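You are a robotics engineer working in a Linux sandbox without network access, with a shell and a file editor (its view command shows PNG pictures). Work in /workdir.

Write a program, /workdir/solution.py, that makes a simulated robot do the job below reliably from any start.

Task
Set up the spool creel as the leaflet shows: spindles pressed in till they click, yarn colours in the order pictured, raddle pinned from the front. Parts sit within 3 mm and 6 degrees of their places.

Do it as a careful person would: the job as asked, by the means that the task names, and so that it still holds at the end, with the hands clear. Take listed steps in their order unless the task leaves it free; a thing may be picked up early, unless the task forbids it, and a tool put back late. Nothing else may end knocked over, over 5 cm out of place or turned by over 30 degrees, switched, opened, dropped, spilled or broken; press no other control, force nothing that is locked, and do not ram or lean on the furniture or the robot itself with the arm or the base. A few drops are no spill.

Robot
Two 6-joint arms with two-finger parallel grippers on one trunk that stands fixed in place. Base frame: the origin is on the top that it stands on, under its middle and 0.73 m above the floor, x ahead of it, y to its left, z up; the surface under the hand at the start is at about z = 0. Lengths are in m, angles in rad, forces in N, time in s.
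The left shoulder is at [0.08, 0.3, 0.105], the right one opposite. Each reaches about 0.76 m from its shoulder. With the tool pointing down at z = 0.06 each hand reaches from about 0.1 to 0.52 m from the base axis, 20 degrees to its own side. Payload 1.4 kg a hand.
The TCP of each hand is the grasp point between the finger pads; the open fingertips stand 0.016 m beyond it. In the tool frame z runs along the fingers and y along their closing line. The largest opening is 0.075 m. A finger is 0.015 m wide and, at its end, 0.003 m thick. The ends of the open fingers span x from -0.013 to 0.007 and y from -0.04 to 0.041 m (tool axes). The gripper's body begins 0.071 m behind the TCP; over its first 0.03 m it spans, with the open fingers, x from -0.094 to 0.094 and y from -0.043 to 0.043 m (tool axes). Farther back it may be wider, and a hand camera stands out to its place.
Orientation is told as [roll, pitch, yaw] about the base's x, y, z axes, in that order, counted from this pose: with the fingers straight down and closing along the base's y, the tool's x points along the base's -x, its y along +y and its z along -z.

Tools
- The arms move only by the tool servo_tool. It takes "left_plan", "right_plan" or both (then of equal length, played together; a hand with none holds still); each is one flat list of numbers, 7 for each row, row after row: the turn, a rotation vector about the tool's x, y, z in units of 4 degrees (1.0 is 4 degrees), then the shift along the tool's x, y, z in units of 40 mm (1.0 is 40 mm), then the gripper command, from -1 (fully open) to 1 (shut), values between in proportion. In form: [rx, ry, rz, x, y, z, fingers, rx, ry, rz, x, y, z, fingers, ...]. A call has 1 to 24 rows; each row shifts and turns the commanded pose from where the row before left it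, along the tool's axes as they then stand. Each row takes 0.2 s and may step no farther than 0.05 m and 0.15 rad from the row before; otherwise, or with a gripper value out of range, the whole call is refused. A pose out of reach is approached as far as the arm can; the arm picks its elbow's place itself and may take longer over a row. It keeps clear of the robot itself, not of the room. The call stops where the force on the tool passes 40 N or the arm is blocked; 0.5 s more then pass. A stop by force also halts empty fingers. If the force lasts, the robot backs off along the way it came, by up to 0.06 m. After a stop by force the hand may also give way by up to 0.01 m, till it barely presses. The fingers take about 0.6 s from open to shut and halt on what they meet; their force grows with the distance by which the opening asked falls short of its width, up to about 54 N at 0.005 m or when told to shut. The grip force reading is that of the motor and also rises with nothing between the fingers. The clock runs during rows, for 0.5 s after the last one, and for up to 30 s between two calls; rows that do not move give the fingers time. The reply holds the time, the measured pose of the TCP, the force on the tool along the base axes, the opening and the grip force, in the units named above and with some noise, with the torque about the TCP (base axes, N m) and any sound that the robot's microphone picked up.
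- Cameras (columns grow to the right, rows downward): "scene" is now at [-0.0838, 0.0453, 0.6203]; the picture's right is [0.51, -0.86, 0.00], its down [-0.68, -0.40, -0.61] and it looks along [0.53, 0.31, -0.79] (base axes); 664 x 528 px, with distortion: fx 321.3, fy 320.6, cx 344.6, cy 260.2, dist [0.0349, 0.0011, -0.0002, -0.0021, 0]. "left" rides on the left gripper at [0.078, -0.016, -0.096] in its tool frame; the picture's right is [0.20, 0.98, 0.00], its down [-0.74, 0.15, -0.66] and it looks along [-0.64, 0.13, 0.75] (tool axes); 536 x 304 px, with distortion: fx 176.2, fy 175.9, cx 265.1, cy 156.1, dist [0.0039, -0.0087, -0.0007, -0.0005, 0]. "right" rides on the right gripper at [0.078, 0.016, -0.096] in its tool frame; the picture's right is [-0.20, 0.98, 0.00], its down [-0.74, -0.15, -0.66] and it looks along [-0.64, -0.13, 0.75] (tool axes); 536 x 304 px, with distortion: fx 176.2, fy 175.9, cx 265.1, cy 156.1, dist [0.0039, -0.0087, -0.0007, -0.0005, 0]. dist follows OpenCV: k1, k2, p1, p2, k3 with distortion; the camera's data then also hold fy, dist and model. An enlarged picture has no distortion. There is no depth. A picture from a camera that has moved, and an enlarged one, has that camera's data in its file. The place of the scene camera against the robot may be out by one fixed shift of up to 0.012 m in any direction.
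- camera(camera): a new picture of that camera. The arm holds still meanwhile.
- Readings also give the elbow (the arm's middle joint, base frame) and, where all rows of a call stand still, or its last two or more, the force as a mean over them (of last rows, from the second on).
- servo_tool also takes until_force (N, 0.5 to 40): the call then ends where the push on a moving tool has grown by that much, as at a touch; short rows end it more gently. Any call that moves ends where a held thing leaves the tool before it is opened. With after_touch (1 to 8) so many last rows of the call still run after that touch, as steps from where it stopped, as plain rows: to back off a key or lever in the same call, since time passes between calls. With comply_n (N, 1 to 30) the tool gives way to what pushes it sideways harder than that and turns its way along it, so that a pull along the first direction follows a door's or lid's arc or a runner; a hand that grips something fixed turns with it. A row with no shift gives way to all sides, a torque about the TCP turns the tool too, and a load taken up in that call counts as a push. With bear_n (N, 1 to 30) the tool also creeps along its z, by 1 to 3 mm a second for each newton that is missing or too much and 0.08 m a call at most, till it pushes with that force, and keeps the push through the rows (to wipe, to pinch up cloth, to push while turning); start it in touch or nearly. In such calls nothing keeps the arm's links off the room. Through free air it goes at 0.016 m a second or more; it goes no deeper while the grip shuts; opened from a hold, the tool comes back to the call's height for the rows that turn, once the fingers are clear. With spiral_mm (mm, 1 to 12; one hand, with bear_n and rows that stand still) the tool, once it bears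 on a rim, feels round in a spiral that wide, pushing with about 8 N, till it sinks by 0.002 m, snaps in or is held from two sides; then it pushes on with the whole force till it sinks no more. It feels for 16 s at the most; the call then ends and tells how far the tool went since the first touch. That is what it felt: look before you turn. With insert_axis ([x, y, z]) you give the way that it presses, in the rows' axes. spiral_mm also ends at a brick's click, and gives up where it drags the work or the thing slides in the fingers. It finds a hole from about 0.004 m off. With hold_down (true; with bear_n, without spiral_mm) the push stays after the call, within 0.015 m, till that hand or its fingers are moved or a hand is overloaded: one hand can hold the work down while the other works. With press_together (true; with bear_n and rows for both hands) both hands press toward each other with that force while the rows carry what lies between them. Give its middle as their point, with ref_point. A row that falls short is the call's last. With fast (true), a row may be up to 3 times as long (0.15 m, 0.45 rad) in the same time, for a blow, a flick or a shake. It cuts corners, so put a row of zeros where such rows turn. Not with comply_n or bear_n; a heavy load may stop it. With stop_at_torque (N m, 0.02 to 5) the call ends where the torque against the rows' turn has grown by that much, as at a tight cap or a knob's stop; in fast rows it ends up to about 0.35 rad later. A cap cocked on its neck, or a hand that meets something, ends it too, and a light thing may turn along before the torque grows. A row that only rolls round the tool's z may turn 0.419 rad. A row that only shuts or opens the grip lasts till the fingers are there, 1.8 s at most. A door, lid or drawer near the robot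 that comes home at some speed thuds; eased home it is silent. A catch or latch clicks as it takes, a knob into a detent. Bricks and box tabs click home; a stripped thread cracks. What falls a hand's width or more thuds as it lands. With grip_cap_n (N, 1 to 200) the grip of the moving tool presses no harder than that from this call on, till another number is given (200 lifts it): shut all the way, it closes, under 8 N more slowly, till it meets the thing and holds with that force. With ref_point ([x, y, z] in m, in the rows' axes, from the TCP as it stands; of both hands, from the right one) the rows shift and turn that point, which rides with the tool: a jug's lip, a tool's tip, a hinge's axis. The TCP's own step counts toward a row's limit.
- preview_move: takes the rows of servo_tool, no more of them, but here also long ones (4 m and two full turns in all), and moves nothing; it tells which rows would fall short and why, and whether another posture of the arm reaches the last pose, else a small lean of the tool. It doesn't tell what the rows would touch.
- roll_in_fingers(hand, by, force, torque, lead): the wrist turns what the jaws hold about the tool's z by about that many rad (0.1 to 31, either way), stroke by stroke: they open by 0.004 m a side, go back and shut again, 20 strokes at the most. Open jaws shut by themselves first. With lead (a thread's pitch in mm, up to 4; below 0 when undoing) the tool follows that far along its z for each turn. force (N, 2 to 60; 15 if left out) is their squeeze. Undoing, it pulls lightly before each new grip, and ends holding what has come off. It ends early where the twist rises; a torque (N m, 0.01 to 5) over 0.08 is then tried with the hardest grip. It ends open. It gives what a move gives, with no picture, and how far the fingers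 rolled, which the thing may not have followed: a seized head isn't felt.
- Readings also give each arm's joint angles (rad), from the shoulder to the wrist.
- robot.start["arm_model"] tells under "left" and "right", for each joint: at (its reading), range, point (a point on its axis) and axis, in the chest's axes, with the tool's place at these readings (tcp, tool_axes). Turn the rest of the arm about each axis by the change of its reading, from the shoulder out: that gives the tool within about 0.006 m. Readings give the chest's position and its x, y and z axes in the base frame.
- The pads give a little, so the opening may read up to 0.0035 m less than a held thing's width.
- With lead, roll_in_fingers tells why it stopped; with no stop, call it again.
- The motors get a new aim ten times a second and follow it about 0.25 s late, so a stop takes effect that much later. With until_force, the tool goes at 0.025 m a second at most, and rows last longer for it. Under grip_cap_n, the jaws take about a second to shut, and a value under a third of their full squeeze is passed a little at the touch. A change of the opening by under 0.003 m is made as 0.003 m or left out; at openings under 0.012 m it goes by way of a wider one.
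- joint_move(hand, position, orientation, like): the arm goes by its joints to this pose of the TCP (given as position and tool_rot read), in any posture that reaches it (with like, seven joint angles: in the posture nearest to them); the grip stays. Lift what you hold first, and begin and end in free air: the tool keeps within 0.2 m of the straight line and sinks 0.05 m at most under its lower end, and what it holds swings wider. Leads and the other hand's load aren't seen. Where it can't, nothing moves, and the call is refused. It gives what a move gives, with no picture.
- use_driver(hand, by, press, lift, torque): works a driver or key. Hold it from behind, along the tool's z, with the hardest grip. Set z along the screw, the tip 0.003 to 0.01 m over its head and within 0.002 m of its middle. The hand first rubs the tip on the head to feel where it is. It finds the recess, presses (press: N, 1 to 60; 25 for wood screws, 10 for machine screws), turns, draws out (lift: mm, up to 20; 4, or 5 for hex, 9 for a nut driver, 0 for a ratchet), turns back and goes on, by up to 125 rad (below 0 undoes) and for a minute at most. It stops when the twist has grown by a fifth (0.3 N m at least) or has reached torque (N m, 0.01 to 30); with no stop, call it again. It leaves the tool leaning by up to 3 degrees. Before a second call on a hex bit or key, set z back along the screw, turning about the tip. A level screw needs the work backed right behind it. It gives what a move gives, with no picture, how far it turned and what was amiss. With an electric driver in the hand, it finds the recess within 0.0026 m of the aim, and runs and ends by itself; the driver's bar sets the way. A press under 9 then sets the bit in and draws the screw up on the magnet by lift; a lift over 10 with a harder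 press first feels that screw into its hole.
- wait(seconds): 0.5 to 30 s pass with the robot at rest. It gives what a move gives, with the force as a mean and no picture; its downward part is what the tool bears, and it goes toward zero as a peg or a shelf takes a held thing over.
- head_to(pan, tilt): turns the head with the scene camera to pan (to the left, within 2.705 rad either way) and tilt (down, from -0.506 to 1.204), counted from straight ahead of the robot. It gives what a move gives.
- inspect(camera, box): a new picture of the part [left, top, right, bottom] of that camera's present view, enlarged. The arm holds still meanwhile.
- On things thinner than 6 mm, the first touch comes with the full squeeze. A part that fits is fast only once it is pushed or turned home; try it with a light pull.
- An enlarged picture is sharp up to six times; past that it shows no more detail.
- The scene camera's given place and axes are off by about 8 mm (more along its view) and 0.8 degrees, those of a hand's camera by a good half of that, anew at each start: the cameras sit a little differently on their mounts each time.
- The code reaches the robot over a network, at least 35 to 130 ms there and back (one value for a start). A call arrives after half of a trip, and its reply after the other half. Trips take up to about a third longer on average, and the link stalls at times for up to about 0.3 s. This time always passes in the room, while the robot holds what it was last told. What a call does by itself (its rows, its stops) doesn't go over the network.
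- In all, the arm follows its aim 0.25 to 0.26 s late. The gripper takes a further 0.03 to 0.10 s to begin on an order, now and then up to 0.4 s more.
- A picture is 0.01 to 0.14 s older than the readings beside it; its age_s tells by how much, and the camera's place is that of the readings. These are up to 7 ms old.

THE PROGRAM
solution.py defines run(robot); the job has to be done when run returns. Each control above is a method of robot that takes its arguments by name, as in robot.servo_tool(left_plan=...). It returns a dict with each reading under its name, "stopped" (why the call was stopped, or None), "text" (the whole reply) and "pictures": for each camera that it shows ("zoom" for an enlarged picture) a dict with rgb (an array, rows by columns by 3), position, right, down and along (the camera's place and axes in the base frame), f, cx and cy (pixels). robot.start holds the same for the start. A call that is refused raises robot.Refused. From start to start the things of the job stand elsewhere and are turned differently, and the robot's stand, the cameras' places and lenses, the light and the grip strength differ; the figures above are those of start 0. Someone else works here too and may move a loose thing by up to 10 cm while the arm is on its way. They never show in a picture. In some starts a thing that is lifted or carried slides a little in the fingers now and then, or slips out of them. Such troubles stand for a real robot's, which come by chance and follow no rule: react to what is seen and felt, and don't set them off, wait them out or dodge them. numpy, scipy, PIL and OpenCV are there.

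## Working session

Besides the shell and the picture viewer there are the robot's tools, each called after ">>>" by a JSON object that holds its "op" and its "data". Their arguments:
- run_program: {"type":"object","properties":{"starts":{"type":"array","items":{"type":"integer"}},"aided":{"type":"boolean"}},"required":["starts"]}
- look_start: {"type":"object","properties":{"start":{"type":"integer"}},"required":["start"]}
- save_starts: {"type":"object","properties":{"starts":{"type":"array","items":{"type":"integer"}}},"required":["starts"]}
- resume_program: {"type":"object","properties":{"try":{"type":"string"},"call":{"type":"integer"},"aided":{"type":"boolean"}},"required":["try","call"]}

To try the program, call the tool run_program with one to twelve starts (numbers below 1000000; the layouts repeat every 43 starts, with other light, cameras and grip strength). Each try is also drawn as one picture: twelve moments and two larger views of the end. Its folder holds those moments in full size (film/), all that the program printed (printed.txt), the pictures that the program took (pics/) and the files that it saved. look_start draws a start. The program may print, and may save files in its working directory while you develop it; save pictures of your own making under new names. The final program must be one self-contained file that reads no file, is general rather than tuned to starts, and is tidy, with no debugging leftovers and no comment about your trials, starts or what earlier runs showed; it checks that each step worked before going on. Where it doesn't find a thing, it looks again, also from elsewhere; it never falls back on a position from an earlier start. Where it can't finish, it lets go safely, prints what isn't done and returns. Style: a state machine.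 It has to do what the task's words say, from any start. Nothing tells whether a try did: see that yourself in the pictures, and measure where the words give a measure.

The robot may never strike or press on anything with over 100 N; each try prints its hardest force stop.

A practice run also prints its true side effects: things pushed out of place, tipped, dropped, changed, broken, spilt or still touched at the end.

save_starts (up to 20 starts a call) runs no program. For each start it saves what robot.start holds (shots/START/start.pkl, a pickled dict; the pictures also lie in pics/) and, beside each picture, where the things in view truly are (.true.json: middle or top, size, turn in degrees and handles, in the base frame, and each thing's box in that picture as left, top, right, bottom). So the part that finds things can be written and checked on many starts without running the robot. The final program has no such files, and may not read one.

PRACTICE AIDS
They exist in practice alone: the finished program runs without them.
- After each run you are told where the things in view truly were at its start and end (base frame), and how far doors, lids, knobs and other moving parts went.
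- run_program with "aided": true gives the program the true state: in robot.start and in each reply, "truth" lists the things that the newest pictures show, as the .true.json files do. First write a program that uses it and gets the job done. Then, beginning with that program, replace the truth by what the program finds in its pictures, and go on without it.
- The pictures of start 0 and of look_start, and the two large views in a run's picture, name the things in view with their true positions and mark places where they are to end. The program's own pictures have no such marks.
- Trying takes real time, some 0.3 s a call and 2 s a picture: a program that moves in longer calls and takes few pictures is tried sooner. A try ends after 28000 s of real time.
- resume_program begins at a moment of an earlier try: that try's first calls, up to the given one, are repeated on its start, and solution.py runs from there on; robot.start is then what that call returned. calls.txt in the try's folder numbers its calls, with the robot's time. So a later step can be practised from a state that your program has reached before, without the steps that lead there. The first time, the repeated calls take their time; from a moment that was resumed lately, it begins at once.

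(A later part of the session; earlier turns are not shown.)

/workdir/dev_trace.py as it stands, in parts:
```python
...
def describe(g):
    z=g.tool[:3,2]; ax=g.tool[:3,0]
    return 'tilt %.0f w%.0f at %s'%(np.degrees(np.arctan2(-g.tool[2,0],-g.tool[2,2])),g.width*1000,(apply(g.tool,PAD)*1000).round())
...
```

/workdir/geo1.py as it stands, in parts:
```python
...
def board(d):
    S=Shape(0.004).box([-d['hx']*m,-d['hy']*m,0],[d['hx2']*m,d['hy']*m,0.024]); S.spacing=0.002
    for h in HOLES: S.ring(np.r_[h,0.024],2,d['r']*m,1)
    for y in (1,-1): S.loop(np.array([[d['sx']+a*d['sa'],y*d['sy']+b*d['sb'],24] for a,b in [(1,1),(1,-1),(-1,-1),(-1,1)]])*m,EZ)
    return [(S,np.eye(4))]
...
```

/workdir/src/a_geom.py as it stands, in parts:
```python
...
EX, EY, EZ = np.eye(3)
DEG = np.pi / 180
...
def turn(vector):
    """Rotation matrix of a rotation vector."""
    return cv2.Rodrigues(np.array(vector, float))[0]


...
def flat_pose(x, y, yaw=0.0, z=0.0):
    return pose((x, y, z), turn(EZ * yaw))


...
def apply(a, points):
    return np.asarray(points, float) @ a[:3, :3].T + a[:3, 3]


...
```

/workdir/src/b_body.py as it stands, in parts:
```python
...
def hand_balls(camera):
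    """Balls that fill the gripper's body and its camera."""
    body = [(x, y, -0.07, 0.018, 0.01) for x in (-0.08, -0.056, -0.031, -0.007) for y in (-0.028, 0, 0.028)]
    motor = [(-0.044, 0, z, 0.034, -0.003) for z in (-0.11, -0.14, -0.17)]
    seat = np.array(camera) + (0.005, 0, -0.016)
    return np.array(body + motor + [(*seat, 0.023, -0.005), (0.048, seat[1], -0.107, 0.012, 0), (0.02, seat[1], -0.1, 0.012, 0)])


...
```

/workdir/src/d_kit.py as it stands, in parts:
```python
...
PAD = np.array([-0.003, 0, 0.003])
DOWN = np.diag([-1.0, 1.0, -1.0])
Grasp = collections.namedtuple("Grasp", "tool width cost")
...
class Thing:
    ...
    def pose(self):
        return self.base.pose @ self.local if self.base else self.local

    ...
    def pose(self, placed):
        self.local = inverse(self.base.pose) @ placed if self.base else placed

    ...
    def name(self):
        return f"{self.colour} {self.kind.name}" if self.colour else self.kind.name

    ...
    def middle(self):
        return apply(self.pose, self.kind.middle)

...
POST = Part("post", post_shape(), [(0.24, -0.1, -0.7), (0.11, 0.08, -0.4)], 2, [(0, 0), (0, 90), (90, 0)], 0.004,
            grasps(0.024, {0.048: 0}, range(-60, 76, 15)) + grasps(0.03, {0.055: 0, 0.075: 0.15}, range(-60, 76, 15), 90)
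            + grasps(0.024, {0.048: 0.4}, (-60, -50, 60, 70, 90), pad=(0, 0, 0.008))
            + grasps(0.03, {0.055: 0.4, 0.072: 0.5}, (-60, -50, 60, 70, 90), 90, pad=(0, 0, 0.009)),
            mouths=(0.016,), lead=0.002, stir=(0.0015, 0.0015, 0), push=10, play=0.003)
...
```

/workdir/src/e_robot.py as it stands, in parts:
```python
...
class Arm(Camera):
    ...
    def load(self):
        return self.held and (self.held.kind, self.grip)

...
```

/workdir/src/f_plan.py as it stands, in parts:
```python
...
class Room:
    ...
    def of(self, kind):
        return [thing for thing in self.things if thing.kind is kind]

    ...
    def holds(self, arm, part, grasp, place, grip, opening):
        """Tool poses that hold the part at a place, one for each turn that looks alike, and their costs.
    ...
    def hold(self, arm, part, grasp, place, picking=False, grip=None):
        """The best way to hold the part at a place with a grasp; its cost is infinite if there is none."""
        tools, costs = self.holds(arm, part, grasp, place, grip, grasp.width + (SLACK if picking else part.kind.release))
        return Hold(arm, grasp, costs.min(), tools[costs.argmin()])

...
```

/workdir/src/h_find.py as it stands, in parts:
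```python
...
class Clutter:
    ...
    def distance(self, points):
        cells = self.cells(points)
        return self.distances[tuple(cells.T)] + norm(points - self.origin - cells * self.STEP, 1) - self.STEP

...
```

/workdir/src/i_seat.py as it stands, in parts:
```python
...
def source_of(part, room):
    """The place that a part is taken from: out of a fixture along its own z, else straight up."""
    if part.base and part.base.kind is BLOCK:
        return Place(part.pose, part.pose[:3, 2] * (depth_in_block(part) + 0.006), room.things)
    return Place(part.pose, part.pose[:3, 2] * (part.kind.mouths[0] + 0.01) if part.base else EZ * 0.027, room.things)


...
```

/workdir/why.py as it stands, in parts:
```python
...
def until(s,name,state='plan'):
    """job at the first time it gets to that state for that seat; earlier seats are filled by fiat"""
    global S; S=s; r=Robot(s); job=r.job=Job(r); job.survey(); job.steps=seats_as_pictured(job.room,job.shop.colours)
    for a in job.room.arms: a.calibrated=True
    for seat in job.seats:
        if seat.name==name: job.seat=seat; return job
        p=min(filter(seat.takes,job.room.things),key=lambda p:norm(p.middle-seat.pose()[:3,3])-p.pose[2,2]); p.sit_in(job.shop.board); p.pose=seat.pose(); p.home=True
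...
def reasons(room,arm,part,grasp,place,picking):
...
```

```bash
cd /workdir; cat > /tmp/w1.py <<'E'
import sys
S0=int(sys.argv[1]); sys.argv=['x']
exec(open('/workdir/why.py').read())
job=until(S0,'left post'); room=job.room
print('layout',S0,'board',job.shop.board.middle.round(3))
for p in room.of(POST):
    print('post',(p.middle*1000).round(),'z',p.pose[:3,2].round(2),'x',p.pose[:3,0].round(2))
    ok=[(a.name[0],describe(g),round(h.cost,1)) for a in room.arms for g in POST.grasps if (h:=room.hold(a,p,g,source_of(p,room),True)).cost<np.inf]
    print('  ok',len(ok),sorted(ok,key=lambda e:e[2])[:4])
    if len(ok)<2:
        for a in room.arms:
            R=[(describe(g),reasons(room,a,p,g,source_of(p,room),True)) for g in POST.grasps]
            R=[r for r in R if r[1]!='far']
            print('   ',a.name,'; '.join('%s: %s'%r for r in R if not r[1].startswith('j') and float(r[1].split()[-1])>-15)[:1500])
            print('      joints',collections.Counter(r[1].split()[0] for r in R))
E
for s in 2 15 36 17 5 39; do python3 /tmp/w1.py $s; done; cat /tmp/a.txt /tmp/b.txt
```

```text
layout 2 board [0.31 0.21 0.01]
post [575. -84.  43.] z [0. 0. 1.] x [-0.31 -0.95  0.  ]
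  ok 11 [('l', 'tilt 60 w30 at [-0. -4. 78.]', np.float64(0.8)), ('r', 'tilt 45 w30 at [ 0.  0. 55.]', np.float64(0.8)), ('r', 'tilt 45 w30 at [ 0.  0. 75.]', np.float64(0.8)), ('l', 'tilt 60 w30 at [ 0.  0. 75.]', np.float64(0.9))]
post [331.  10.  15.] z [0.91 0.42 0.  ] x [ 0.  0. -1.]
  ok 0 []
    left tilt 75 w24 at [ 0.  0. 48.]: base -8.2; tilt 90 w24 at [-5.  0. 51.]: spindle rack -6.9
      joints Counter({'j3': 28, 'j5': 2, 'base': 1, 'spindle': 1})
    right tilt 90 w24 at [-5.  0. 51.]: spindle rack -6.9
      joints Counter({'spindle': 1, 'j3': 1})
layout 15 board [0.31 0.11 0.01]
post [ 320. -298.   43.] z [0. 0. 1.] x [1.   0.03 0.  ]
  ok 22 [('r', 'tilt -0 w24 at [ 0.  0. 48.]', np.float64(0.6)), ('r', 'tilt 15 w24 at [ 0.  0. 48.]', np.float64(0.6)), ('l', 'tilt 60 w30 at [ 0.  0. 75.]', np.float64(0.7)), ('l', 'tilt 60 w30 at [-0. -4. 78.]', np.float64(0.7))]
post [318. -83.  12.] z [1.   0.07 0.  ] x [-0.07  1.    0.  ]
  ok 0 []
    left 
      joints Counter({'j3': 7, 'j4': 2, 'laden': 1})
    right tilt 75 w30 at [ 0.  0. 55.]: base -10.6; tilt 90 w30 at [-0. -6. 58.]: base -7.9; tilt 90 w30 at [-0. -6. 75.]: base -9.1
      joints Counter({'j3': 14, 'j5': 7, 'base': 3})
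layout 36 board [0.31 0.36 0.01]
post [380. -92.  43.] z [0. 0. 1.] x [0.91 0.41 0.  ]
  ok 33 [('l', 'tilt 30 w30 at [ 0.  0. 55.]', np.float64(0.6)), ('l', 'tilt 45 w30 at [ 0.  0. 55.]', np.float64(0.6)), ('l', 'tilt 30 w30 at [ 0.  0. 75.]', np.float64(0.6)), ('l', 'tilt 45 w30 at [ 0.  0. 75.]', np.float64(0.6))]
post [141.  39.  12.] z [-0.81 -0.59  0.  ] x [ 0.59 -0.81  0.  ]
  ok 0 []
    left tilt 90 w30 at [-0. -6. 58.]: table/self -14.9
      joints Counter({'j3': 22, 'j5': 12, 'table/self': 8, 'laden': 2})
    right 
      joints Counter({'j3': 16, 'j5': 16, 'laden': 9, 'table/self': 3})
layout 17 board [0.31 0.16 0.01]
post [201. -80.  43.] z [0. 0. 1.] x [0.52 0.86 0.  ]
  ok 24 [('l', 'tilt 15 w30 at [ 0.  0. 55.]', np.float64(0.7)), ('l', 'tilt 15 w30 at [ 0.  0. 75.]', np.float64(0.7)), ('r', 'tilt -0 w24 at [ 0.  0. 48.]', np.float64(0.9)), ('r', 'tilt 15 w24 at [ 0.  0. 48.]', np.float64(0.9))]
post [ 29. -87.  43.] z [0. 0. 1.] x [-0.36  0.93  0.  ]
  ok 0 []
    left tilt -45 w30 at [ 0.  0. 75.]: table/self -13.3; tilt -30 w30 at [ 0.  0. 75.]: table/self -14.0; tilt -15 w30 at [ 0.  0. 75.]: table/self -13.9; tilt -0 w30 at [ 0.  0. 75.]: table/self -13.0; tilt 60 w30 at [ 0.  0. 75.]: table/self -14.2; tilt 75 w30 at [ 0.  0. 75.]: table/self -12.5; tilt 60 w30 at [-0. -4. 78.]: laden table/self -12.0; tilt 70 w30 at [-0. -5. 77.]: laden table/self -12.0
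      joints Counter({'table/self': 26, 'laden': 10, 'j5': 6, 'j3': 1})
    right tilt 30 w24 at [ 0.  0. 48.]: laden table/self -13.9; tilt -45 w30 at [ 0.  0. 75.]: table/self -13.3; tilt -30 w30 at [ 0.  0. 75.]: table/self -14.0; tilt -15 w30 at [ 0.  0. 75.]: table/self -13.9; tilt -0 w30 at [ 0.  0. 75.]: table/self -13.0
      joints Counter({'j5': 14, 'table/self': 12, 'laden': 7, 'j0': 6, 'j3': 4, 'j1': 1, 'j2': 1})
layout 5 board [0.21 0.21 0.01]
post [ 13. 162.  43.] z [0. 0. 1.] x [ 0.96 -0.29  0.  ]
  ok 0 []
    left tilt -30 w24 at [ 0.  0. 48.]: table/self -6.0; tilt -15 w24 at [ 0.  0. 48.]: table/self -5.8; tilt -0 w24 at [ 0.  0. 48.]: table/self -5.7; tilt 15 w24 at [ 0.  0. 48.]: table/self -5.8; tilt -0 w30 at [ 0.  0. 55.]: laden table/self -12.9; tilt -0 w30 at [ 0.  0. 75.]: laden table/self -12.9
      joints Counter({'j5': 17, 'j3': 13, 'laden': 9, 'table/self': 5, 'red': 1})
    right tilt -45 w24 at [ 0.  0. 48.]: table/self -5.1; tilt -30 w24 at [ 0.  0. 48.]: table/self -6.0; tilt -15 w24 at [ 0.  0. 48.]: table/self -5.8; tilt 30 w24 at [ 0.  0. 48.]: laden table/self -10.1; tilt 45 w24 at [ 0.  0. 48.]: red spool -13.8; tilt -50 w24 at [ 6.  0. 49.]: laden green spool -13.3
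      joints Counter({'laden': 15, 'j5': 14, 'table/self': 8, 'red': 3, 'green': 2, 'j3': 2})
post [ 320. -264.   43.] z [0. 0. 1.] x [0. 1. 0.]
  ok 20 [('r', 'tilt -0 w30 at [ 0.  0. 55.]', np.float64(0.6)), ('r', 'tilt 15 w30 at [ 0.  0. 55.]', np.float64(0.6)), ('r', 'tilt 30 w30 at [ 0.  0. 55.]', np.float64(0.6)), ('r', 'tilt 15 w30 at [ 0.  0. 75.]', np.float64(0.6))]
layout 39 board [0.31 0.36 0.01]
post [ 387. -107.   43.] z [0. 0. 1.] x [0.41 0.91 0.  ]
  ok 28 [('l', 'tilt 30 w30 at [ 0.  0. 55.]', np.float64(0.7)), ('l', 'tilt 30 w30 at [ 0.  0. 75.]', np.float64(0.7)), ('l', 'tilt 45 w30 at [ 0.  0. 75.]', np.float64(0.7)), ('r', 'tilt 15 w24 at [ 0.  0. 48.]', np.float64(0.7))]
post [ 99. 428.  43.] z [0. 0. 1.] x [0.52 0.86 0.  ]
  ok 0 []
    left tilt -15 w24 at [ 0.  0. 48.]: laden table/self -3.4; tilt -45 w30 at [ 0.  0. 55.]: green spool -14.9; tilt -30 w30 at [ 0.  0. 55.]: table/self -10.0; tilt -15 w30 at [ 0.  0. 55.]: table/self -10.0; tilt -0 w30 at [ 0.  0. 55.]: laden table/self -10.0; tilt 15 w30 at [ 0.  0. 55.]: table/self -10.0; tilt -15 w30 at [ 0.  0. 75.]: table/self -6.9; tilt -0 w30 at [ 0.  0. 75.]: table/self -6.0; tilt 15 w30 at [ 0.  0. 75.]: table/self -7.6
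      joints Counter({'j5': 17, 'j3': 12, 'table/self': 6, 'laden': 5, 'green': 4, 'j0': 1})
    right 
      joints Counter({'j5': 2, 'laden': 1, 'table/self': 1})
```

```bash
cd /workdir; cat /tmp/a.txt /tmp/b.txt; cat > /tmp/w2.py <<'E'
import sys
S0=int(sys.argv[1]); sys.argv=['x']
exec(open('/workdir/why.py').read())
job=until(S0,'left post'); room=job.room
def G(width,at,tilt,az,pad):
    return Grasp(pose(at,turn(EZ*az*DEG)@turn(-EY*tilt*DEG)@DOWN)@pose(-np.array(pad)),width,0)
hand=np.vstack([hand_balls((0.078,y,-0.096)) for y in (0.016,-0.016)])
for p in room.of(POST):
    if any(room.hold(a,p,g,source_of(p,room),True).cost<np.inf for a in room.arms for g in POST.grasps): continue
    up=p.pose[2,2]>0.9; res=[]
    spots=[(0.024,(0,0,h),0) for h in (0.026,0.036,0.048)]+[(0.03,(0,0,h),90) for h in (0.026,0.04,0.055,0.075,0.08)]+[(0.024,(x,0,0.077),0) for x in (.01,-.01)]+[(0.009,(x,0,0.077),90) for x in (.01,-.01)]
    for (w,at,az),tilt,pad,slack,ask in itertools.product(spots,range(-120,121,15),[PAD,(0,0,0.009)],(0.018,0.010),(0,15,-15,30,-30) if up else (0,)):
        if ask and (slack<0.018 or at[0]): continue
        if w<0.01 and slack>0.01: continue
        g=G(w,at,tilt,az,pad)
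        if (POST.shape.distance(apply(g.tool,hand[:,:3]))-hand[:,3]).min()<0.004: continue
        src=source_of(p,room); src=src._replace(pose=src.pose@flat_pose(0,0,ask*DEG))
        for a in room.arms:
            t,c=room.holds(a,p,g,src,None,w+slack+abs(ask)*0.0003)
            if c.min()<np.inf: res.append((round(c.min(),1),a.name[0],'w%d'%(w*1000),[int(v*1000) for v in at],'t%d'%tilt,'deep' if pad is not PAD else '','sl%d'%(slack*1000),'ask%d'%ask))
    print('layout',S0,len(res))
    for r in sorted(res)[:10]: print('   ',*r)
    print('   plain:',[r for r in sorted(res) if r[-1]=='ask0' and r[-2]=='sl18'][:3])
E
for s in 2 15 36 17 5 39; do python3 /tmp/w2.py $s; done
```

```text
048_start8 47s FALSE leaflet [588 371 125] | missing orange spool, leaflet
043_start57 60s FALSE spindle rack [495 354   9] | missing spindle rack, spindle, spindle, spindle
layout 2 38
    1.8 r w24 [0, 0, 26] t105 deep sl10 ask0
    1.8 r w24 [0, 0, 26] t105 deep sl18 ask0
    1.9 r w24 [0, 0, 26] t120 deep sl10 ask0
    1.9 r w24 [0, 0, 26] t120 deep sl18 ask0
    2.0 l w24 [0, 0, 26] t-90 deep sl10 ask0
    2.0 l w24 [0, 0, 26] t-90 deep sl18 ask0
    2.0 l w24 [0, 0, 26] t105 deep sl10 ask0
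    2.0 l w24 [0, 0, 26] t105 deep sl18 ask0
    2.0 l w24 [0, 0, 36] t-90 deep sl10 ask0
    2.1 r w24 [0, 0, 26] t90 deep sl10 ask0
   plain: [(np.float64(1.8), 'r', 'w24', [0, 0, 26], 't105', 'deep', 'sl18', 'ask0'), (np.float64(1.9), 'r', 'w24', [0, 0, 26], 't120', 'deep', 'sl18', 'ask0'), (np.float64(2.0), 'l', 'w24', [0, 0, 26], 't-90', 'deep', 'sl18', 'ask0')]
layout 15 0
   plain: []
layout 36 63
    2.3 r w30 [0, 0, 26] t-90 deep sl10 ask0
    2.3 r w30 [0, 0, 26] t-90 deep sl18 ask0
    2.3 r w30 [0, 0, 40] t-90 deep sl10 ask0
    2.3 r w30 [0, 0, 40] t-90 deep sl18 ask0
    2.5 l w30 [0, 0, 26] t90 deep sl10 ask0
    2.5 l w30 [0, 0, 26] t90 deep sl18 ask0
    2.7 l w30 [0, 0, 26] t-90 deep sl10 ask0
    2.7 l w30 [0, 0, 26] t-90 deep sl18 ask0
    2.7 l w30 [0, 0, 40] t-90 deep sl10 ask0
    2.7 l w30 [0, 0, 40] t-90 deep sl18 ask0
   plain: [(np.float64(2.3), 'r', 'w30', [0, 0, 26], 't-90', 'deep', 'sl18', 'ask0'), (np.float64(2.3), 'r', 'w30', [0, 0, 40], 't-90', 'deep', 'sl18', 'ask0'), (np.float64(2.5), 'l', 'w30', [0, 0, 26], 't90', 'deep', 'sl18', 'ask0')]
layout 17 0
   plain: []
layout 5 57
    1.2 l w30 [0, 0, 80] t15 deep sl18 ask30
    1.3 l w30 [0, 0, 80] t15 deep sl18 ask15
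    1.3 l w30 [0, 0, 80] t30 deep sl18 ask30
    1.4 l w30 [0, 0, 75] t15 deep sl18 ask30
    1.4 l w30 [0, 0, 75] t30 deep sl18 ask30
    1.4 l w30 [0, 0, 80] t30  sl18 ask30
    1.5 l w30 [0, 0, 75] t15 deep sl18 ask15
    1.6 l w30 [0, 0, 80] t15  sl18 ask15
    1.6 l w30 [0, 0, 80] t15  sl18 ask30
    1.7 l w30 [0, 0, 75] t30  sl18 ask30
   plain: [(np.float64(2.8), 'r', 'w24', [10, 0, 77], 't45', 'deep', 'sl18', 'ask0'), (np.float64(3.3), 'l', 'w24', [10, 0, 77], 't-15', 'deep', 'sl18', 'ask0'), (np.float64(3.3), 'l', 'w24', [10, 0, 77], 't0', 'deep', 'sl18', 'ask0')]
layout 39 28
    2.3 l w9 [10, 0, 77] t0 deep sl10 ask0
    2.6 l w24 [0, 0, 36] t-15 deep sl18 ask15
    2.6 l w24 [0, 0, 48] t0 deep sl18 ask30
    2.6 l w9 [10, 0, 77] t0  sl10 ask0
    2.7 l w24 [0, 0, 48] t-15 deep sl18 ask15
    2.7 l w9 [10, 0, 77] t-15  sl10 ask0
    2.7 l w9 [10, 0, 77] t15 deep sl10 ask0
    2.8 l w30 [0, 0, 80] t0 deep sl18 ask-30
    2.8 l w9 [-10, 0, 77] t-15  sl10 ask0
    2.8 l w9 [10, 0, 77] t15  sl10 ask0
   plain: [(np.float64(3.3), 'l', 'w30', [0, 0, 80], 't0', 'deep', 'sl18', 'ask0'), (np.float64(4.2), 'l', 'w24', [10, 0, 77], 't0', 'deep', 'sl18', 'ask0')]
```

```bash
cd /workdir; ps aux | grep t_mos | head -3; cat /tmp/a.txt /tmp/b.txt
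```

```text
agent    13452  0.0  0.0   4320  2628 ?        S    21:28   0:00 grep t_mos
048_start8 47s FALSE leaflet [588 371 125] | missing orange spool, leaflet
048_start16 61s  | missing 
043_start57 60s FALSE spindle rack [495 354   9] | missing spindle rack, spindle, spindle, spindle
043_start60 62s FALSE orange spool [154 384  34] | missing raddle rests, orange spool
```

```bash
cd /workdir; ls; grep -l preview_move *.py; python3 -c "
import cv2,glob,numpy as np
a=cv2.imread(sorted(glob.glob('runs/043_start60/mos*.png'))[0]); print(a.shape)
cv2.imwrite('view/a.png',a[700:1572,800:1900])"
```

```text
__pycache__
an4.py
an8.py
an9.py
build.sh
bundle.pkl
cal0.pkl
cal0.py
cal1.py
cal2.py
ck.py
dev0.py
dev1.py
dev_trace.py
ed.py
exp1.py
exp10.py
exp11.py
exp12.py
exp13.py
exp14.py
exp2.py
exp3.py
exp4.py
exp5.py
exp6.py
exp7.py
exp8.py
exp9.py
exp_common.py
fake.py
geo0.py
geo1.py
geo2.py
geo3.py
geo4.py
geo5.py
geo6.py
kin.py
leaf0.pkl
leaf1.pkl
lg.sh
o1.py
pics
rg.sh
runs
sh.py
shots
sim.py
sim2.py
sim2.sh
simall.sh
sm.py
solution.py
src
src_bak1
src_bak2
src_bak3
src_bak4
start0
stub.py
t_bundle.py
t_cal.py
t_cs.py
t_cs2.py
t_cs3.py
t_ekf.py
t_find.py
t_leaf.py
t_mem.py
t_mos.py
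t_pin.py
t_plan.py
t_self.py
t_self2.py
t_self3.py
t_self4.py
t_self5.py
t_self6.py
t_survey.py
t_tint.py
tools.py
view
views.pkl
why.py
exp13.py
exp14.py
(1572, 1992, 3)
```

View /workdir/view/a.png

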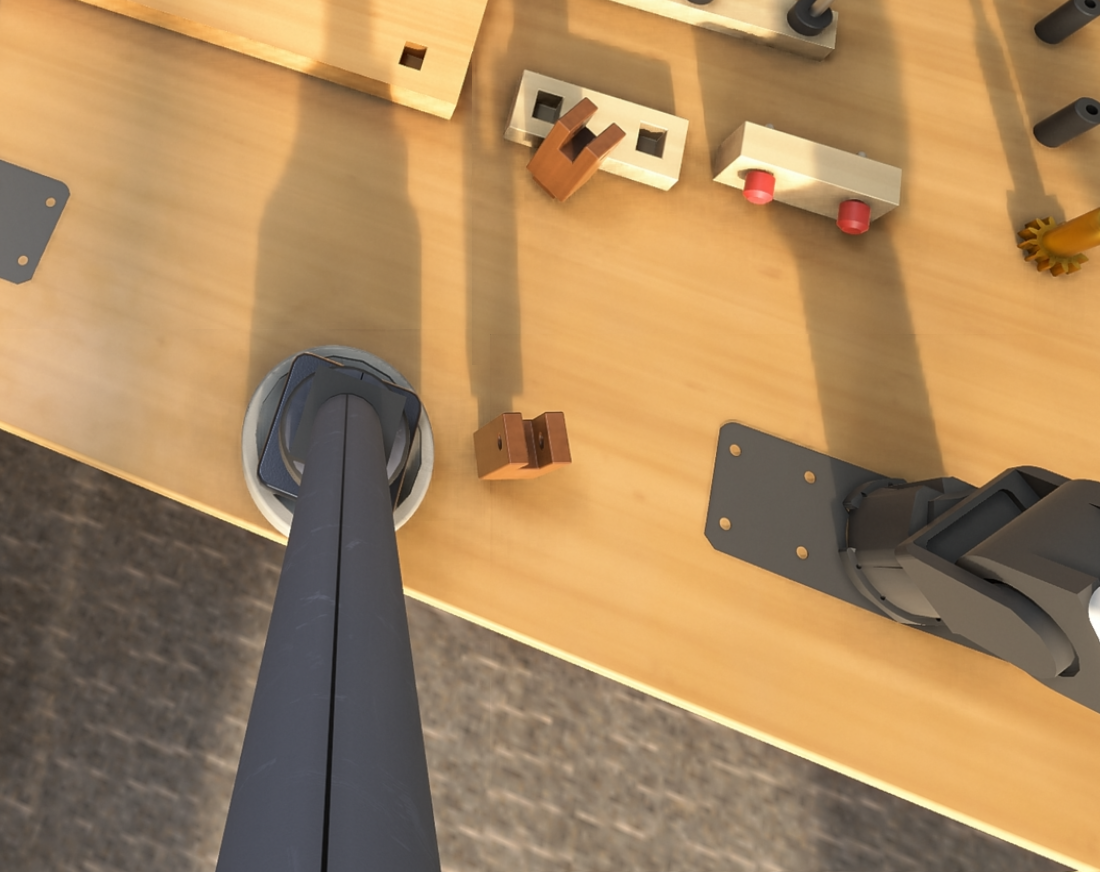

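```bash
cd /workdir; cat exp14.py; cat build.sh; cat src/e_robot.py
```

```text
def selfgap(q):
    L=link_poses(q); best=np.full(len(q),1.0); low=np.full(len(q),1.0)
    for k,balls in [(5,finger_balls(0.075)),(5,hand_balls((0.078,-0.016,-0.096))),(3,LINK_BALLS[3])]:
        P=balls[:,:3]@L[:,k,:3,:3].transpose(0,2,1)+L[:,k,None,:3,3]; low=np.minimum(low,(P[...,2]-balls[:,3]).min(1))
        for j in (0,1):
            loc=(P-L[:,j,None,:3,3])@L[:,j,:3,:3]
            best=np.minimum(best,(LINKS[j].distance(loc.reshape(-1,3)).reshape(len(q),-1)-balls[:,3]).min(1))
    return best,low
def run(robot):
    w=Workshop(robot); a=w.arms[0]; a.sweep(READY); rng=np.random.default_rng(START); out=[]
    Q=rng.uniform(JOINT_LOW+0.05,JOINT_HIGH-0.05,(60000,6)); Q[:,0]=rng.uniform(0.8,2.2,len(Q))*(1 if START%2 else -1)
    T=tool_pose(Q); Q=Q[(T[:,2,3]>0.01)&(T[:,2,3]<0.12)&(T[:,2,2]<0.2)&(norm(T[:,:2,3],1)<0.33)]
    g,low=selfgap(Q); Q=Q[(g>-0.02)&(g<0.075)&(low>-0.005)]
    t0=time.time()
    for q in Q:
        sh=np.r_[np.linspace(0,.7,9)[1:],np.linspace(.7,1,17)[1:]]; path=a.q+sh[:,None]*(q-a.q); rows=[]; last=tool_pose(a.q)
        for aim in tool_pose(path):
            st=inverse(last)@aim; rows+=[*(turn_vector(st[:3,:3])/(4*DEG)),*(st[:3,3]/.04),-1]; last=aim
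        try: r=robot.preview_move(left_plan=[float(v) for v in rows]); out.append((path,{k:v for k,v in r.items() if k!='pictures'}))
        except robot.Refused as e: out.append((path,{'text':'REFUSED '+str(e)}))
        if time.time()-t0>240: break
    pickle.dump(out,open('prev.pkl','wb')); print(len(out),len(Q))
#!/bin/bash
# build.sh [exp.py]  -> dev solution;  build.sh final -> clean solution
cd /workdir
if [ "$1" = final ]; then cat src/header.py src/[a-k]_*.py | grep -v '#DEV$' > solution.py
else cat src/[a-k]_*.py dev_trace.py $1 > solution.py; fi
python3 -m py_compile solution.py


# ----------------------------------------------------------------------------------------------
# The robot: cameras and arms that learn how far they truly lie from their readings
# ----------------------------------------------------------------------------------------------

class Setback(Exception):
    """A step did not work out; the job looks again and tries anew."""


class Lost(Setback):
    """A thing is not where it was thought to be."""

    def __init__(self, thing):
        super().__init__(f"the {thing.name} is not where it was")
        self.thing = thing


class Camera:
    """A camera whose true pose hangs on a vector of errors, kept by a Kalman filter."""

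    def __init__(self, robot, name, spreads):
        self.robot, self.name, self.held = robot, name, None
        self.errors = np.zeros(len(spreads))
        self.covariance = self.first_covariance = np.diag(np.square(spreads))
        picture = robot.start["pictures"][name]
        self.f, self.centre = picture["f"], np.array([picture["cx"], picture["cy"]])
        self.size = np.array(picture["rgb"].shape[1::-1])

    def eye(self, errors=None):
        raise NotImplementedError

    def slopes(self):
        here = self.eye()
        return np.array([gap(here, self.eye(self.errors + 1e-6 * e)) / 1e-6 for e in np.eye(len(self.errors))]).T

    def spread(self):
        slopes = self.slopes()
        return slopes @ self.covariance @ slopes.T

    def learn(self, step, covariance, slopes=None):
        """Takes in that the camera lies a step from where it was thought, known to that covariance."""
        slopes = self.slopes() if slopes is None else slopes
        before = slopes @ self.covariance @ slopes.T
        gain = self.covariance @ slopes.T @ np.linalg.inv(before)
        self.errors = self.errors + gain @ step
        self.covariance = self.covariance - gain @ (before - covariance) @ gain.T

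    def pixels(self, points):
        local = apply(inverse(self.eye()), points)
        return local[:, :2] / np.maximum(local[:, 2:], 0.02) * self.f + self.centre

    def picture(self, low=None, high=None):
        """An enlarged picture of the pixels from low to high, or of the whole view."""
        low, high = (np.zeros(2), self.size) if low is None else np.clip([low, high], 0, self.size)
        half = self.size / 2 * np.clip(np.max((high - low) / self.size), 1 / 6, 1)
        middle = np.clip((low + high) / 2, half, self.size - half)
        box = [int(round(v)) for v in (*(middle - half), *(middle + half))]
        picture = self.robot.inspect(camera=self.name, box=box)["pictures"]["zoom"]
        return View(picture["rgb"], picture["f"], (picture["cx"], picture["cy"]), self.eye())

    def mosaic(self, count):
        """The whole view, put together from count by count enlarged pictures of matched brightness."""
        whole = self.picture()
        rgb = cv2.resize(whole.rgb, None, fx=count, fy=count)
        f, centre = whole.f * count, (whole.centre + 0.5) * count - 0.5
        for corner in np.array(list(itertools.product(range(count), repeat=2))):
            tile = self.picture(corner * self.size / count - 4, (corner + 1) * self.size / count + 4)
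            onto = np.c_[np.eye(2) * f / tile.f, centre - tile.centre * f / tile.f]
            piece = cv2.warpAffine(tile.rgb, onto, rgb.shape[1::-1], borderMode=cv2.BORDER_REPLICATE)
            covered = cv2.warpAffine(np.ones(tile.rgb.shape[:2], np.uint8), onto, rgb.shape[1::-1], flags=cv2.INTER_NEAREST) > 0
            rgb[covered] = np.minimum(piece[covered] * (rgb[covered].mean(0) / piece[covered].mean(0)), 255)
        return View(rgb, f, centre, self.eye())

    def picture_of(self, points, border=0.05):
        pixels = self.pixels(points)
        return self.picture(pixels.min(0) - border * self.f, pixels.max(0) + border * self.f)


class Head(Camera):
    def __init__(self, robot):
        super().__init__(robot, "scene", [0.008] * 3 + [0.8 * DEG] * 3)
        self.told = camera_pose(robot.start["pictures"]["scene"])
        self.pan, self.tilt = robot.start["head pan, tilt"]

    def eye(self, errors=None):
        return self.told @ nudged(np.eye(4), self.errors if errors is None else errors)

    def turn_to(self, pan, tilt):
        self.robot.head_to(pan=float(pan), tilt=float(tilt))
        self.told = camera_pose(self.robot.camera(camera="scene")["pictures"]["scene"])
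        self.covariance = self.covariance + np.diag([0.006 ** 2] * 3 + [0.005 ** 2] * 3) * abs(pan - self.pan)
        self.pan, self.tilt = pan, tilt


class Arm(Camera):
    """An arm with its hand camera. Joint angles q are as read; poses are the true ones."""

    BASE, OFFSET, GAIN, SAG, PLAY, MOUNT = (slice(k, k + 6) for k in range(0, 36, 6))
    PLAY_SPREAD = np.array([0.004, 0.003, 0.003, 0.004, 0.005, 0.005])
    USUAL = np.array([0, 0.3, 0, 1.0, 0, 0])
    STICKING = np.array([0.0013, 0.0035, 0.0028, 0.011, 0.007, 0.009])
    STIFFNESS = np.array([200, 400, 400, 22, 14, 11])

    def __init__(self, robot, side):
        super().__init__(robot, side, np.r_[0.011, 0.011, 0.003, 0.003, 0.003, 0.01, [0.04] * 6, [0.015] * 6,
                                            1e-6, 0.02, 0.02, 0.02, 0.01, 1e-6, self.PLAY_SPREAD, [0.004] * 3, [0.007] * 3])
        sign = 1 if side == "left" else -1
        self.stand, self.parked = pose((0.06, 0.3 * sign, 0)), np.array([2.3 * sign, 0.4, -0.45, 1.45, 0, 0])
        self.q = self.grip = None
        self.clicked = self.calibrated = False
        self.trouble = collections.Counter()
        self.take(robot.start)
        self.aim, self.asked = self.q, min(self.opening, WIDEST)
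        self.mount = inverse(self.stand @ self.read) @ camera_pose(robot.start["pictures"][side])
        self.balls = hand_balls(self.mount[:3, 3])

    def take(self, reply):
        """Keeps a reply's readings. The play in each joint is the less known the farther it has turned."""
        rotation = Rotation.from_euler("xyz", reply[self.name + "_tool_rot"]).as_matrix() @ DOWN
        self.read = inverse(self.stand) @ pose(reply[self.name + "_position"], rotation)
        self.opening, self.force = reply[self.name + "_opening"], np.array(reply[self.name + "_contact_force"])
        before, self.q = self.q, joints_for(self.read)
        if before is not None:
            kept = np.ones(len(self.errors))
            kept[self.PLAY] = np.exp(-np.abs(self.q - before) / 0.3 - 0.02)
            self.errors = self.errors * kept
            self.covariance = self.covariance * np.outer(kept, kept)
            self.covariance[self.PLAY, self.PLAY] += np.diag((1 - kept[self.PLAY] ** 2) * self.PLAY_SPREAD ** 2)

    @property
    def is_parked(self):
        return np.abs(self.q - self.parked).max() < 0.1

    @property
    def load(self):
        return self.held and (self.held.kind, self.grip)

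    def bend(self, q, errors):
        """How far the joints truly are from the readings q."""
        pitches = np.cumsum(q[..., 1:4], -1)
        levers = np.stack([0.9 * np.sin(pitches[..., 0]), 0.6 * np.cos(pitches[..., 1] - 0.2), 0.2 * np.cos(pitches[..., 2])], -1)
        load = np.zeros(q.shape)
        load[..., 1:4] = np.cumsum(levers[..., ::-1], -1)[..., ::-1]
        load[..., 4] = np.sin(q[..., 4])
        return errors[self.OFFSET] + errors[self.PLAY] + errors[self.GAIN] * (q - self.USUAL) + errors[self.SAG] * load

    def links(self, q=None, errors=None):
        q, errors = self.q if q is None else q, self.errors if errors is None else errors
        return nudged(self.stand, errors[self.BASE]) @ link_poses(q + self.bend(q, errors))

    def tool(self, q=None, errors=None):
        return self.links(q, errors)[..., -1, :, :]

    def seat(self, errors=None):
        """The camera's pose in the tool's frame."""
        return nudged(self.mount, (self.errors if errors is None else errors)[self.MOUNT])

    def eye(self, errors=None):
        return self.tool(errors=errors) @ self.seat(errors)

    def joints(self, tools):
        """The readings at which the tool truly has these poses."""
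        true = joints_for(inverse(nudged(self.stand, self.errors[self.BASE])) @ tools)
        q = true
        for _ in range(3):
            q = true - self.bend(q, self.errors)
        return q

    def fit_fingers(self, view):
        """Finds how the camera sits on the hand from the fingers in its picture."""
        edges, seat = finger_edges(self.opening), self.seat()
        fit = Fit(lambda x: [(view, edges, inverse(nudged(seat, x)), ())], self.covariance[self.MOUNT, self.MOUNT]).run(30, 40)
        if fit.support[0] > 0.7:
            self.learn(fit.x, fit.covariance, np.eye(len(self.errors))[self.MOUNT])
        return fit.support[0] > 0.7

    def play(self, path, opening=None, free=True, **options):
        """Aims the joints along a path and returns the reply. free tells that the hand touches nothing."""
        self.asked = self.asked if opening is None else float(np.clip(opening, 0, WIDEST))
        if joint_room(np.array(path)).min() < -0.04:
            raise Setback("the hand can't reach that far")
        for first in range(0, len(path), 24):
            rows, last = [], tool_pose(self.aim)
            for aim in tool_pose(path[first:first + 24]):
                step = inverse(last) @ aim
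                spin = turn_vector(step[:3, :3])
                scale = min(1, 0.149 / max(norm(spin), 1e-9), 0.0495 / max(norm(step[:3, 3]), 1e-9))
                rows += [*(scale * spin / (4 * DEG)), *(scale * step[:3, 3] / 0.04), 1 - 2 * self.asked / WIDEST]
                last = last @ pose(scale * step[:3, 3], turn(scale * spin))
            reply = self.robot.servo_tool(**{self.name + "_plan": [float(v) for v in rows]}, **options)
            self.take(reply)
            self.clicked |= "snap" in reply["text"] or "click" in reply["text"]
            self.aim = self.q if reply["stopped"] else joints_for(last)
            trace_call(self, path, options, reply)  #DEV
            if reply["stopped"]:
                break
        if free:
            self.aim = (self.aim + self.q + np.clip(self.aim - self.q, -self.STICKING, self.STICKING)) / 2
        else:
            self.covariance[self.PLAY, self.PLAY] += np.diag(self.PLAY_SPREAD ** 2)
        if self.held:
            self.held.pose = self.tool() @ self.grip
        return reply

    def led(self, path):
        """The aims at which the sticking joints follow a path."""
        leads, lead = [], np.clip(self.aim - self.q, -self.STICKING, self.STICKING)
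        for move in np.diff(np.vstack([self.q, path]), axis=0):
            lead = lead + (np.sign(move) * self.STICKING - lead) * np.tanh(np.abs(move) / self.STICKING)
            leads.append(lead)
        return path + np.array(leads)

    def sweep(self, *goals, opening=None):
        """Moves through free air, straight in the joints and easing into each goal."""
        for goal in goals:
            note('   sweep', self.name[0], self.q, '->', goal)  #DEV
            fine = tool_pose(np.linspace(self.q, goal, 21))
            steps = np.array([gap(a, b) for a, b in itertools.pairwise(fine)])
            count = int(30 * max(norm(steps[:, :3], 1).max() / 0.044, norm(steps[:, 3:], 1).max() / 0.14)) + 2
            shares = np.minimum(np.arange(1, count + 3)[:, None] / count, 1)
            reply = self.play(self.led(self.q + (3 * shares ** 2 - 2 * shares ** 3) * (goal - self.q)), opening)
            if reply["stopped"] or norm(gap(self.read, tool_pose(goal))[:3]) > 0.025:
                raise Setback("the arm was stopped on its way")

    def line(self, goal, stride):
        """Joint angles along a straight line from the tool to a pose."""
        start = self.tool()
        step = gap(start, goal)
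        count = int(max(norm(step[:3]) / stride, norm(step[3:]) / (5 * stride))) + 1
        return self.joints(np.array([nudged(start, share * step) for share in np.minimum(np.arange(1, count + 2) / count, 1)]))

    def slide(self, goal, stride=0.01, **options):
        return self.play(self.led(self.line(goal, stride)), **options)

    def back_off(self, goal, stride=0.01):
        """Moves the tool toward a pose as far as the joints reach."""
        path = list(itertools.takewhile(lambda q: joint_room(q) > -0.02, self.line(goal, stride)))
        if path:
            self.play(self.led(np.array(path + path[-1:])))

    def levers(self, point):
        """How each joint shifts and turns a point of the tool."""
        here, *moved = self.tool(self.q + 1e-5 * np.vstack([np.zeros(6), np.eye(6)])) @ pose(point)
        return np.array([gap(here, there) for there in moved]) / 1e-5

    def steer(self, point, steps, shifts, **options):
        """Takes a point of the tool through small steps and shifts from where it is.

        The wrist is soft and sticks, so it takes part in the steps alone; the three stiff joints make the shifts.
        """
        levers = self.levers(point)
        path = self.q + np.linalg.solve(levers.T, np.transpose(steps)).T
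        path[:, :3] += np.linalg.solve(levers[:3, :3].T, np.transpose(shifts)).T
        return self.play(self.led(path), comply_n=30, **options)

    def stir(self, frame, point, first, last, widths):
        """Lowers a point of the tool along a frame's z, circling lightly so that what it leads finds its way in.

        The heights first and last are counted from where it is; widths are two shifts and a turn.
        """
        shares = np.minimum(np.arange(1, 25) / 20, 1)
        angles, swell = 2 * np.pi * 3 * shares, np.sqrt(np.sin(np.pi * shares).clip(0))
        heights = first + (last + 0.002 - first) * shares - np.r_[np.zeros(20), 0.001, 0.002, 0.002, 0.002]
        steps = np.hstack([np.outer(values, frame[:3, 2]) for values in (heights, widths[2] * swell * np.sin(1.6 * angles))])
        shifts = (widths[:2] * swell[:, None] * np.c_[np.cos(angles), np.sin(angles)]) @ frame[:3, :2].T
        self.steer(point, steps, shifts, free=False)

    def settle(self, goal, point=(0, 0, 0), within=0.0007, lean=0.015, calls=5, **options):
        """Brings the tool to a pose, judged at one of its points."""
        for left in range(calls, 0, -1):
            miss = gap(self.tool() @ pose(point), goal @ pose(point))
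            askew = norm(miss[3:]) > lean and left > calls / 2
            if norm(miss[:3]) < within and not askew:
                return
            if norm(miss[:3]) > 0.006 or norm(miss[3:]) > 0.05:
                reply = self.slide(goal, **options)
            else:
                reply = self.steer(point, [miss * askew] * 2, [miss[:3] * (not askew)] * 2, **options)
            if reply["stopped"]:
                raise Setback("the hand met something")

    def press(self, goal, point, direction, most):
        """Aims farther and farther beyond a pose, until the push at a point of the tool is that hard or something clicks."""
        rest, lean = self.joints(goal), self.levers(point)[:, :3] / self.STIFFNESS[:, None]
        asked = direction * min(most, 16)
        for _ in range(7):
            aim = rest + lean @ asked
            reply = self.play(self.aim + np.outer((0.35, 0.7, 1, 1), aim - self.aim), free=False)
            felt = -self.force @ direction
            note('push', asked, gap(goal @ pose(point), self.tool() @ pose(point))[:3] * 1000, self.force)  #DEV
            if self.clicked or reply["stopped"] or felt > most - 1 or norm(asked) > 2.5 * most:
                return
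            aside = self.force + felt * direction
            asked = asked + direction * np.clip(1.6 * (most - felt), 4, 12) + 0.6 * unit(aside) * max(norm(aside) - 4, 0)

    def haul(self, shift):
        """Shifts the tool against a drag, in short steps that each make up for how far the joints have given."""
        start = self.tool()
        for _ in range(30):
            done = (self.tool() - start)[:3, 3] @ unit(shift)
            if done > norm(shift) - 0.002 or norm(self.force) > 30:
                break
            wanted = self.joints(shifted(start, unit(shift) * min(done + 0.005, norm(shift))))
            self.play([self.aim + wanted - self.q] * 2, free=False)
        self.relax()

    def relax(self):
        """Lets the joints give way until the hand bears on nothing."""
        for _ in range(4):
            before = self.read
            self.play([self.q] * 2, free=False)
            if norm(gap(before, self.read)[:3]) < 0.001:
                return

    def set_fingers(self, opening, **options):
        return self.play([self.aim] * 3, opening, **options)
```

```bash
cd /workdir; cat t_self6.py | head -50; python3 -c "
import pickle,glob
f=sorted(glob.glob('runs/045*/prev.pkl'))[0]; o=pickle.load(open(f,'rb')); print(len(o))
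import collections
for p,r in o[:6]: print(r)
"; cat /tmp/a.txt /tmp/b.txt
```

```text
__name__='x'; exec(open('/workdir/t_self.py').read().replace('044_*','04[45]_*'))
from scipy.optimize import minimize
hb=hand_balls((0.078,-0.016,-0.096)); fb=finger_balls(0.075)
fr=free[np.random.default_rng(0).permutation(len(free))[:7000]]
Q=np.vstack([H,fr]); y=np.r_[np.ones(len(H)),np.zeros(len(fr))]; L=link_poses(Q)
Rel=[L[:,5]]+[np.linalg.inv(L[:,j])@L[:,5] for j in (0,1)]
fb=fb[(fb[:,2]>0.01)|(np.abs(fb[:,2]+0.026)<1e-4)|(fb[:,2]<-0.045)]
def pts(b,j): return b[:,:3]@Rel[j][:,:3,:3].transpose(0,2,1)+Rel[j][:,None,:3,3]
def box(P,c,h): d=np.abs(P-c)-h; return norm(np.maximum(d,0),-1)+np.minimum(d.max(-1),0)
names='bx bhx bhy bz sx sz sr ur cx cy cz cr mf mb mm tx thx thy tz pr px'.split()
x0=np.array([0,38,100,67, 18,107,44,38, 83.7,-15.6,-109,22.7, 8,12,0, -60,60,80,80,35,-60.])
def model(x,parts=False):
    p=dict(zip(names,x/1000)); B=np.vstack([fb+[0,0,0,p['mf']],hb[:12]+[0,0,0,p['mb']],hb[12:15]+[0,0,0,p['mm']],[[p['cx'],p['cy'],p['cz'],p['cr']]],hb[16:]])
    P0=pts(B,0)
    d=[box(P0,(p['bx'],0,0),(p['bhx'],p['bhy'],p['bz'])),box(pts(B,1),(p['sx'],0,p['sz']),(0,0,0))-p['sr'],box(pts(B,2),(0,0,.14),(0,0,.12))-p['ur'],
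       box(P0,(p['tx'],-.3,0),(p['thx'],p['thy'],p['tz'])),box(P0,(p['px'],-.3,0),(0,0,.6))-p['pr']]
    d=np.array([(e-B[:,3]).min(1) for e in d])*1000
    return d if parts else d.min(0)
def loss(x): d=model(x); return np.mean(np.minimum(np.logaddexp(0,np.where(y>0,d,-d)/3),8+0.1*np.abs(d))*np.where(y>0,3,1))+1e-5*((x-x0)**2).sum()
r=minimize(loss,x0,method='L-BFGS-B',options=dict(maxiter=30,eps=0.05)); print(r.fun,dict(zip(names,r.x.round(1).tolist())))
d=model(r.x); D=model(r.x,True); print('hit',np.percentile(d[y>0],[5,50,90,95,99,100]).round(1),'free',np.percentile(d[y==0],[0,1,5,25]).round(1))
for j in range(5): a=(y>0)&(D.argmin(0)==j); print(j,a.sum(),np.percentile(d[a],[50,90,99,100]).round() if a.any() else '')
for i in np.argsort(-d[:len(H)])[:10]: print(H[i],D[:,i].round(),'tcp',(L[i,5,:3,3]*1000+(60,300,0)).round(),'wrist',(L[i,4,:3,3]*1000+(60,300,0)).round())
937
{'stopped': None, 'text': 'every row is in reach', 'every row is in reach': ''}
{'stopped': None, 'text': 'every row is in reach', 'every row is in reach': ''}
{'stopped': None, 'text': "left hand would fall short: row 11, 12, 13, 14, 15, 16, 17, 18, 19, 20, 21, 22, 23, 24 (row 11: the arm would meet the robot's body; short by 0.009 m and 0.035 rad; another posture of the arm reaches the last pose)", 'left hand would fall short': "row 11, 12, 13, 14, 15, 16, 17, 18, 19, 20, 21, 22, 23, 24 (row 11: the arm would meet the robot's body; short by 0.009 m and 0.035 rad; another posture of the arm reaches the last pose)"}
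{'stopped': None, 'text': "left hand would fall short: row 7, 8, 9, 15, 17, 20, 22, 24 (row 7: the arm would meet the robot's body; short by 0.018 m and 0.14 rad; no clear posture reaches the last pose from here; it does with the tool turned by [-0.035, 0.506, -0.087] rad about the base axes)", 'left hand would fall short': "row 7, 8, 9, 15, 17, 20, 22, 24 (row 7: the arm would meet the robot's body; short by 0.018 m and 0.14 rad; no clear posture reaches the last pose from here; it does with the tool turned by [-0.035, 0.506, -0.087] rad about the base axes)"}
{'stopped': None, 'text': 'every row is in reach', 'every row is in reach': ''}
{'stopped': None, 'text': "left hand would fall short: row 13, 14, 15, 16, 17, 18, 19, 20, 21, 22, 23, 24 (row 13: the arm would meet the robot's body; short by 0.011 m and 0.052 rad; no clear posture reaches the last pose from here; it does with the tool turned by [0.07, -0.244, 0.035] rad about the base axes)", 'left hand would fall short': "row 13, 14, 15, 16, 17, 18, 19, 20, 21, 22, 23, 24 (row 13: the arm would meet the robot's body; short by 0.011 m and 0.052 rad; no clear posture reaches the last pose from here; it does with the tool turned by [0.07, -0.244, 0.035] rad about the base axes)"}
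048_start8 47s FALSE leaflet [588 371 125] | missing orange spool, leaflet
048_start16 61s  | missing 
047_start21 43s FALSE leaflet [554 355 125] | missing orange spool, green spool, leaflet
043_start57 60s FALSE spindle rack [495 354   9] | missing spindle rack, spindle, spindle, spindle
043_start60 62s FALSE orange spool [154 384  34] | missing raddle rests, orange spool
```

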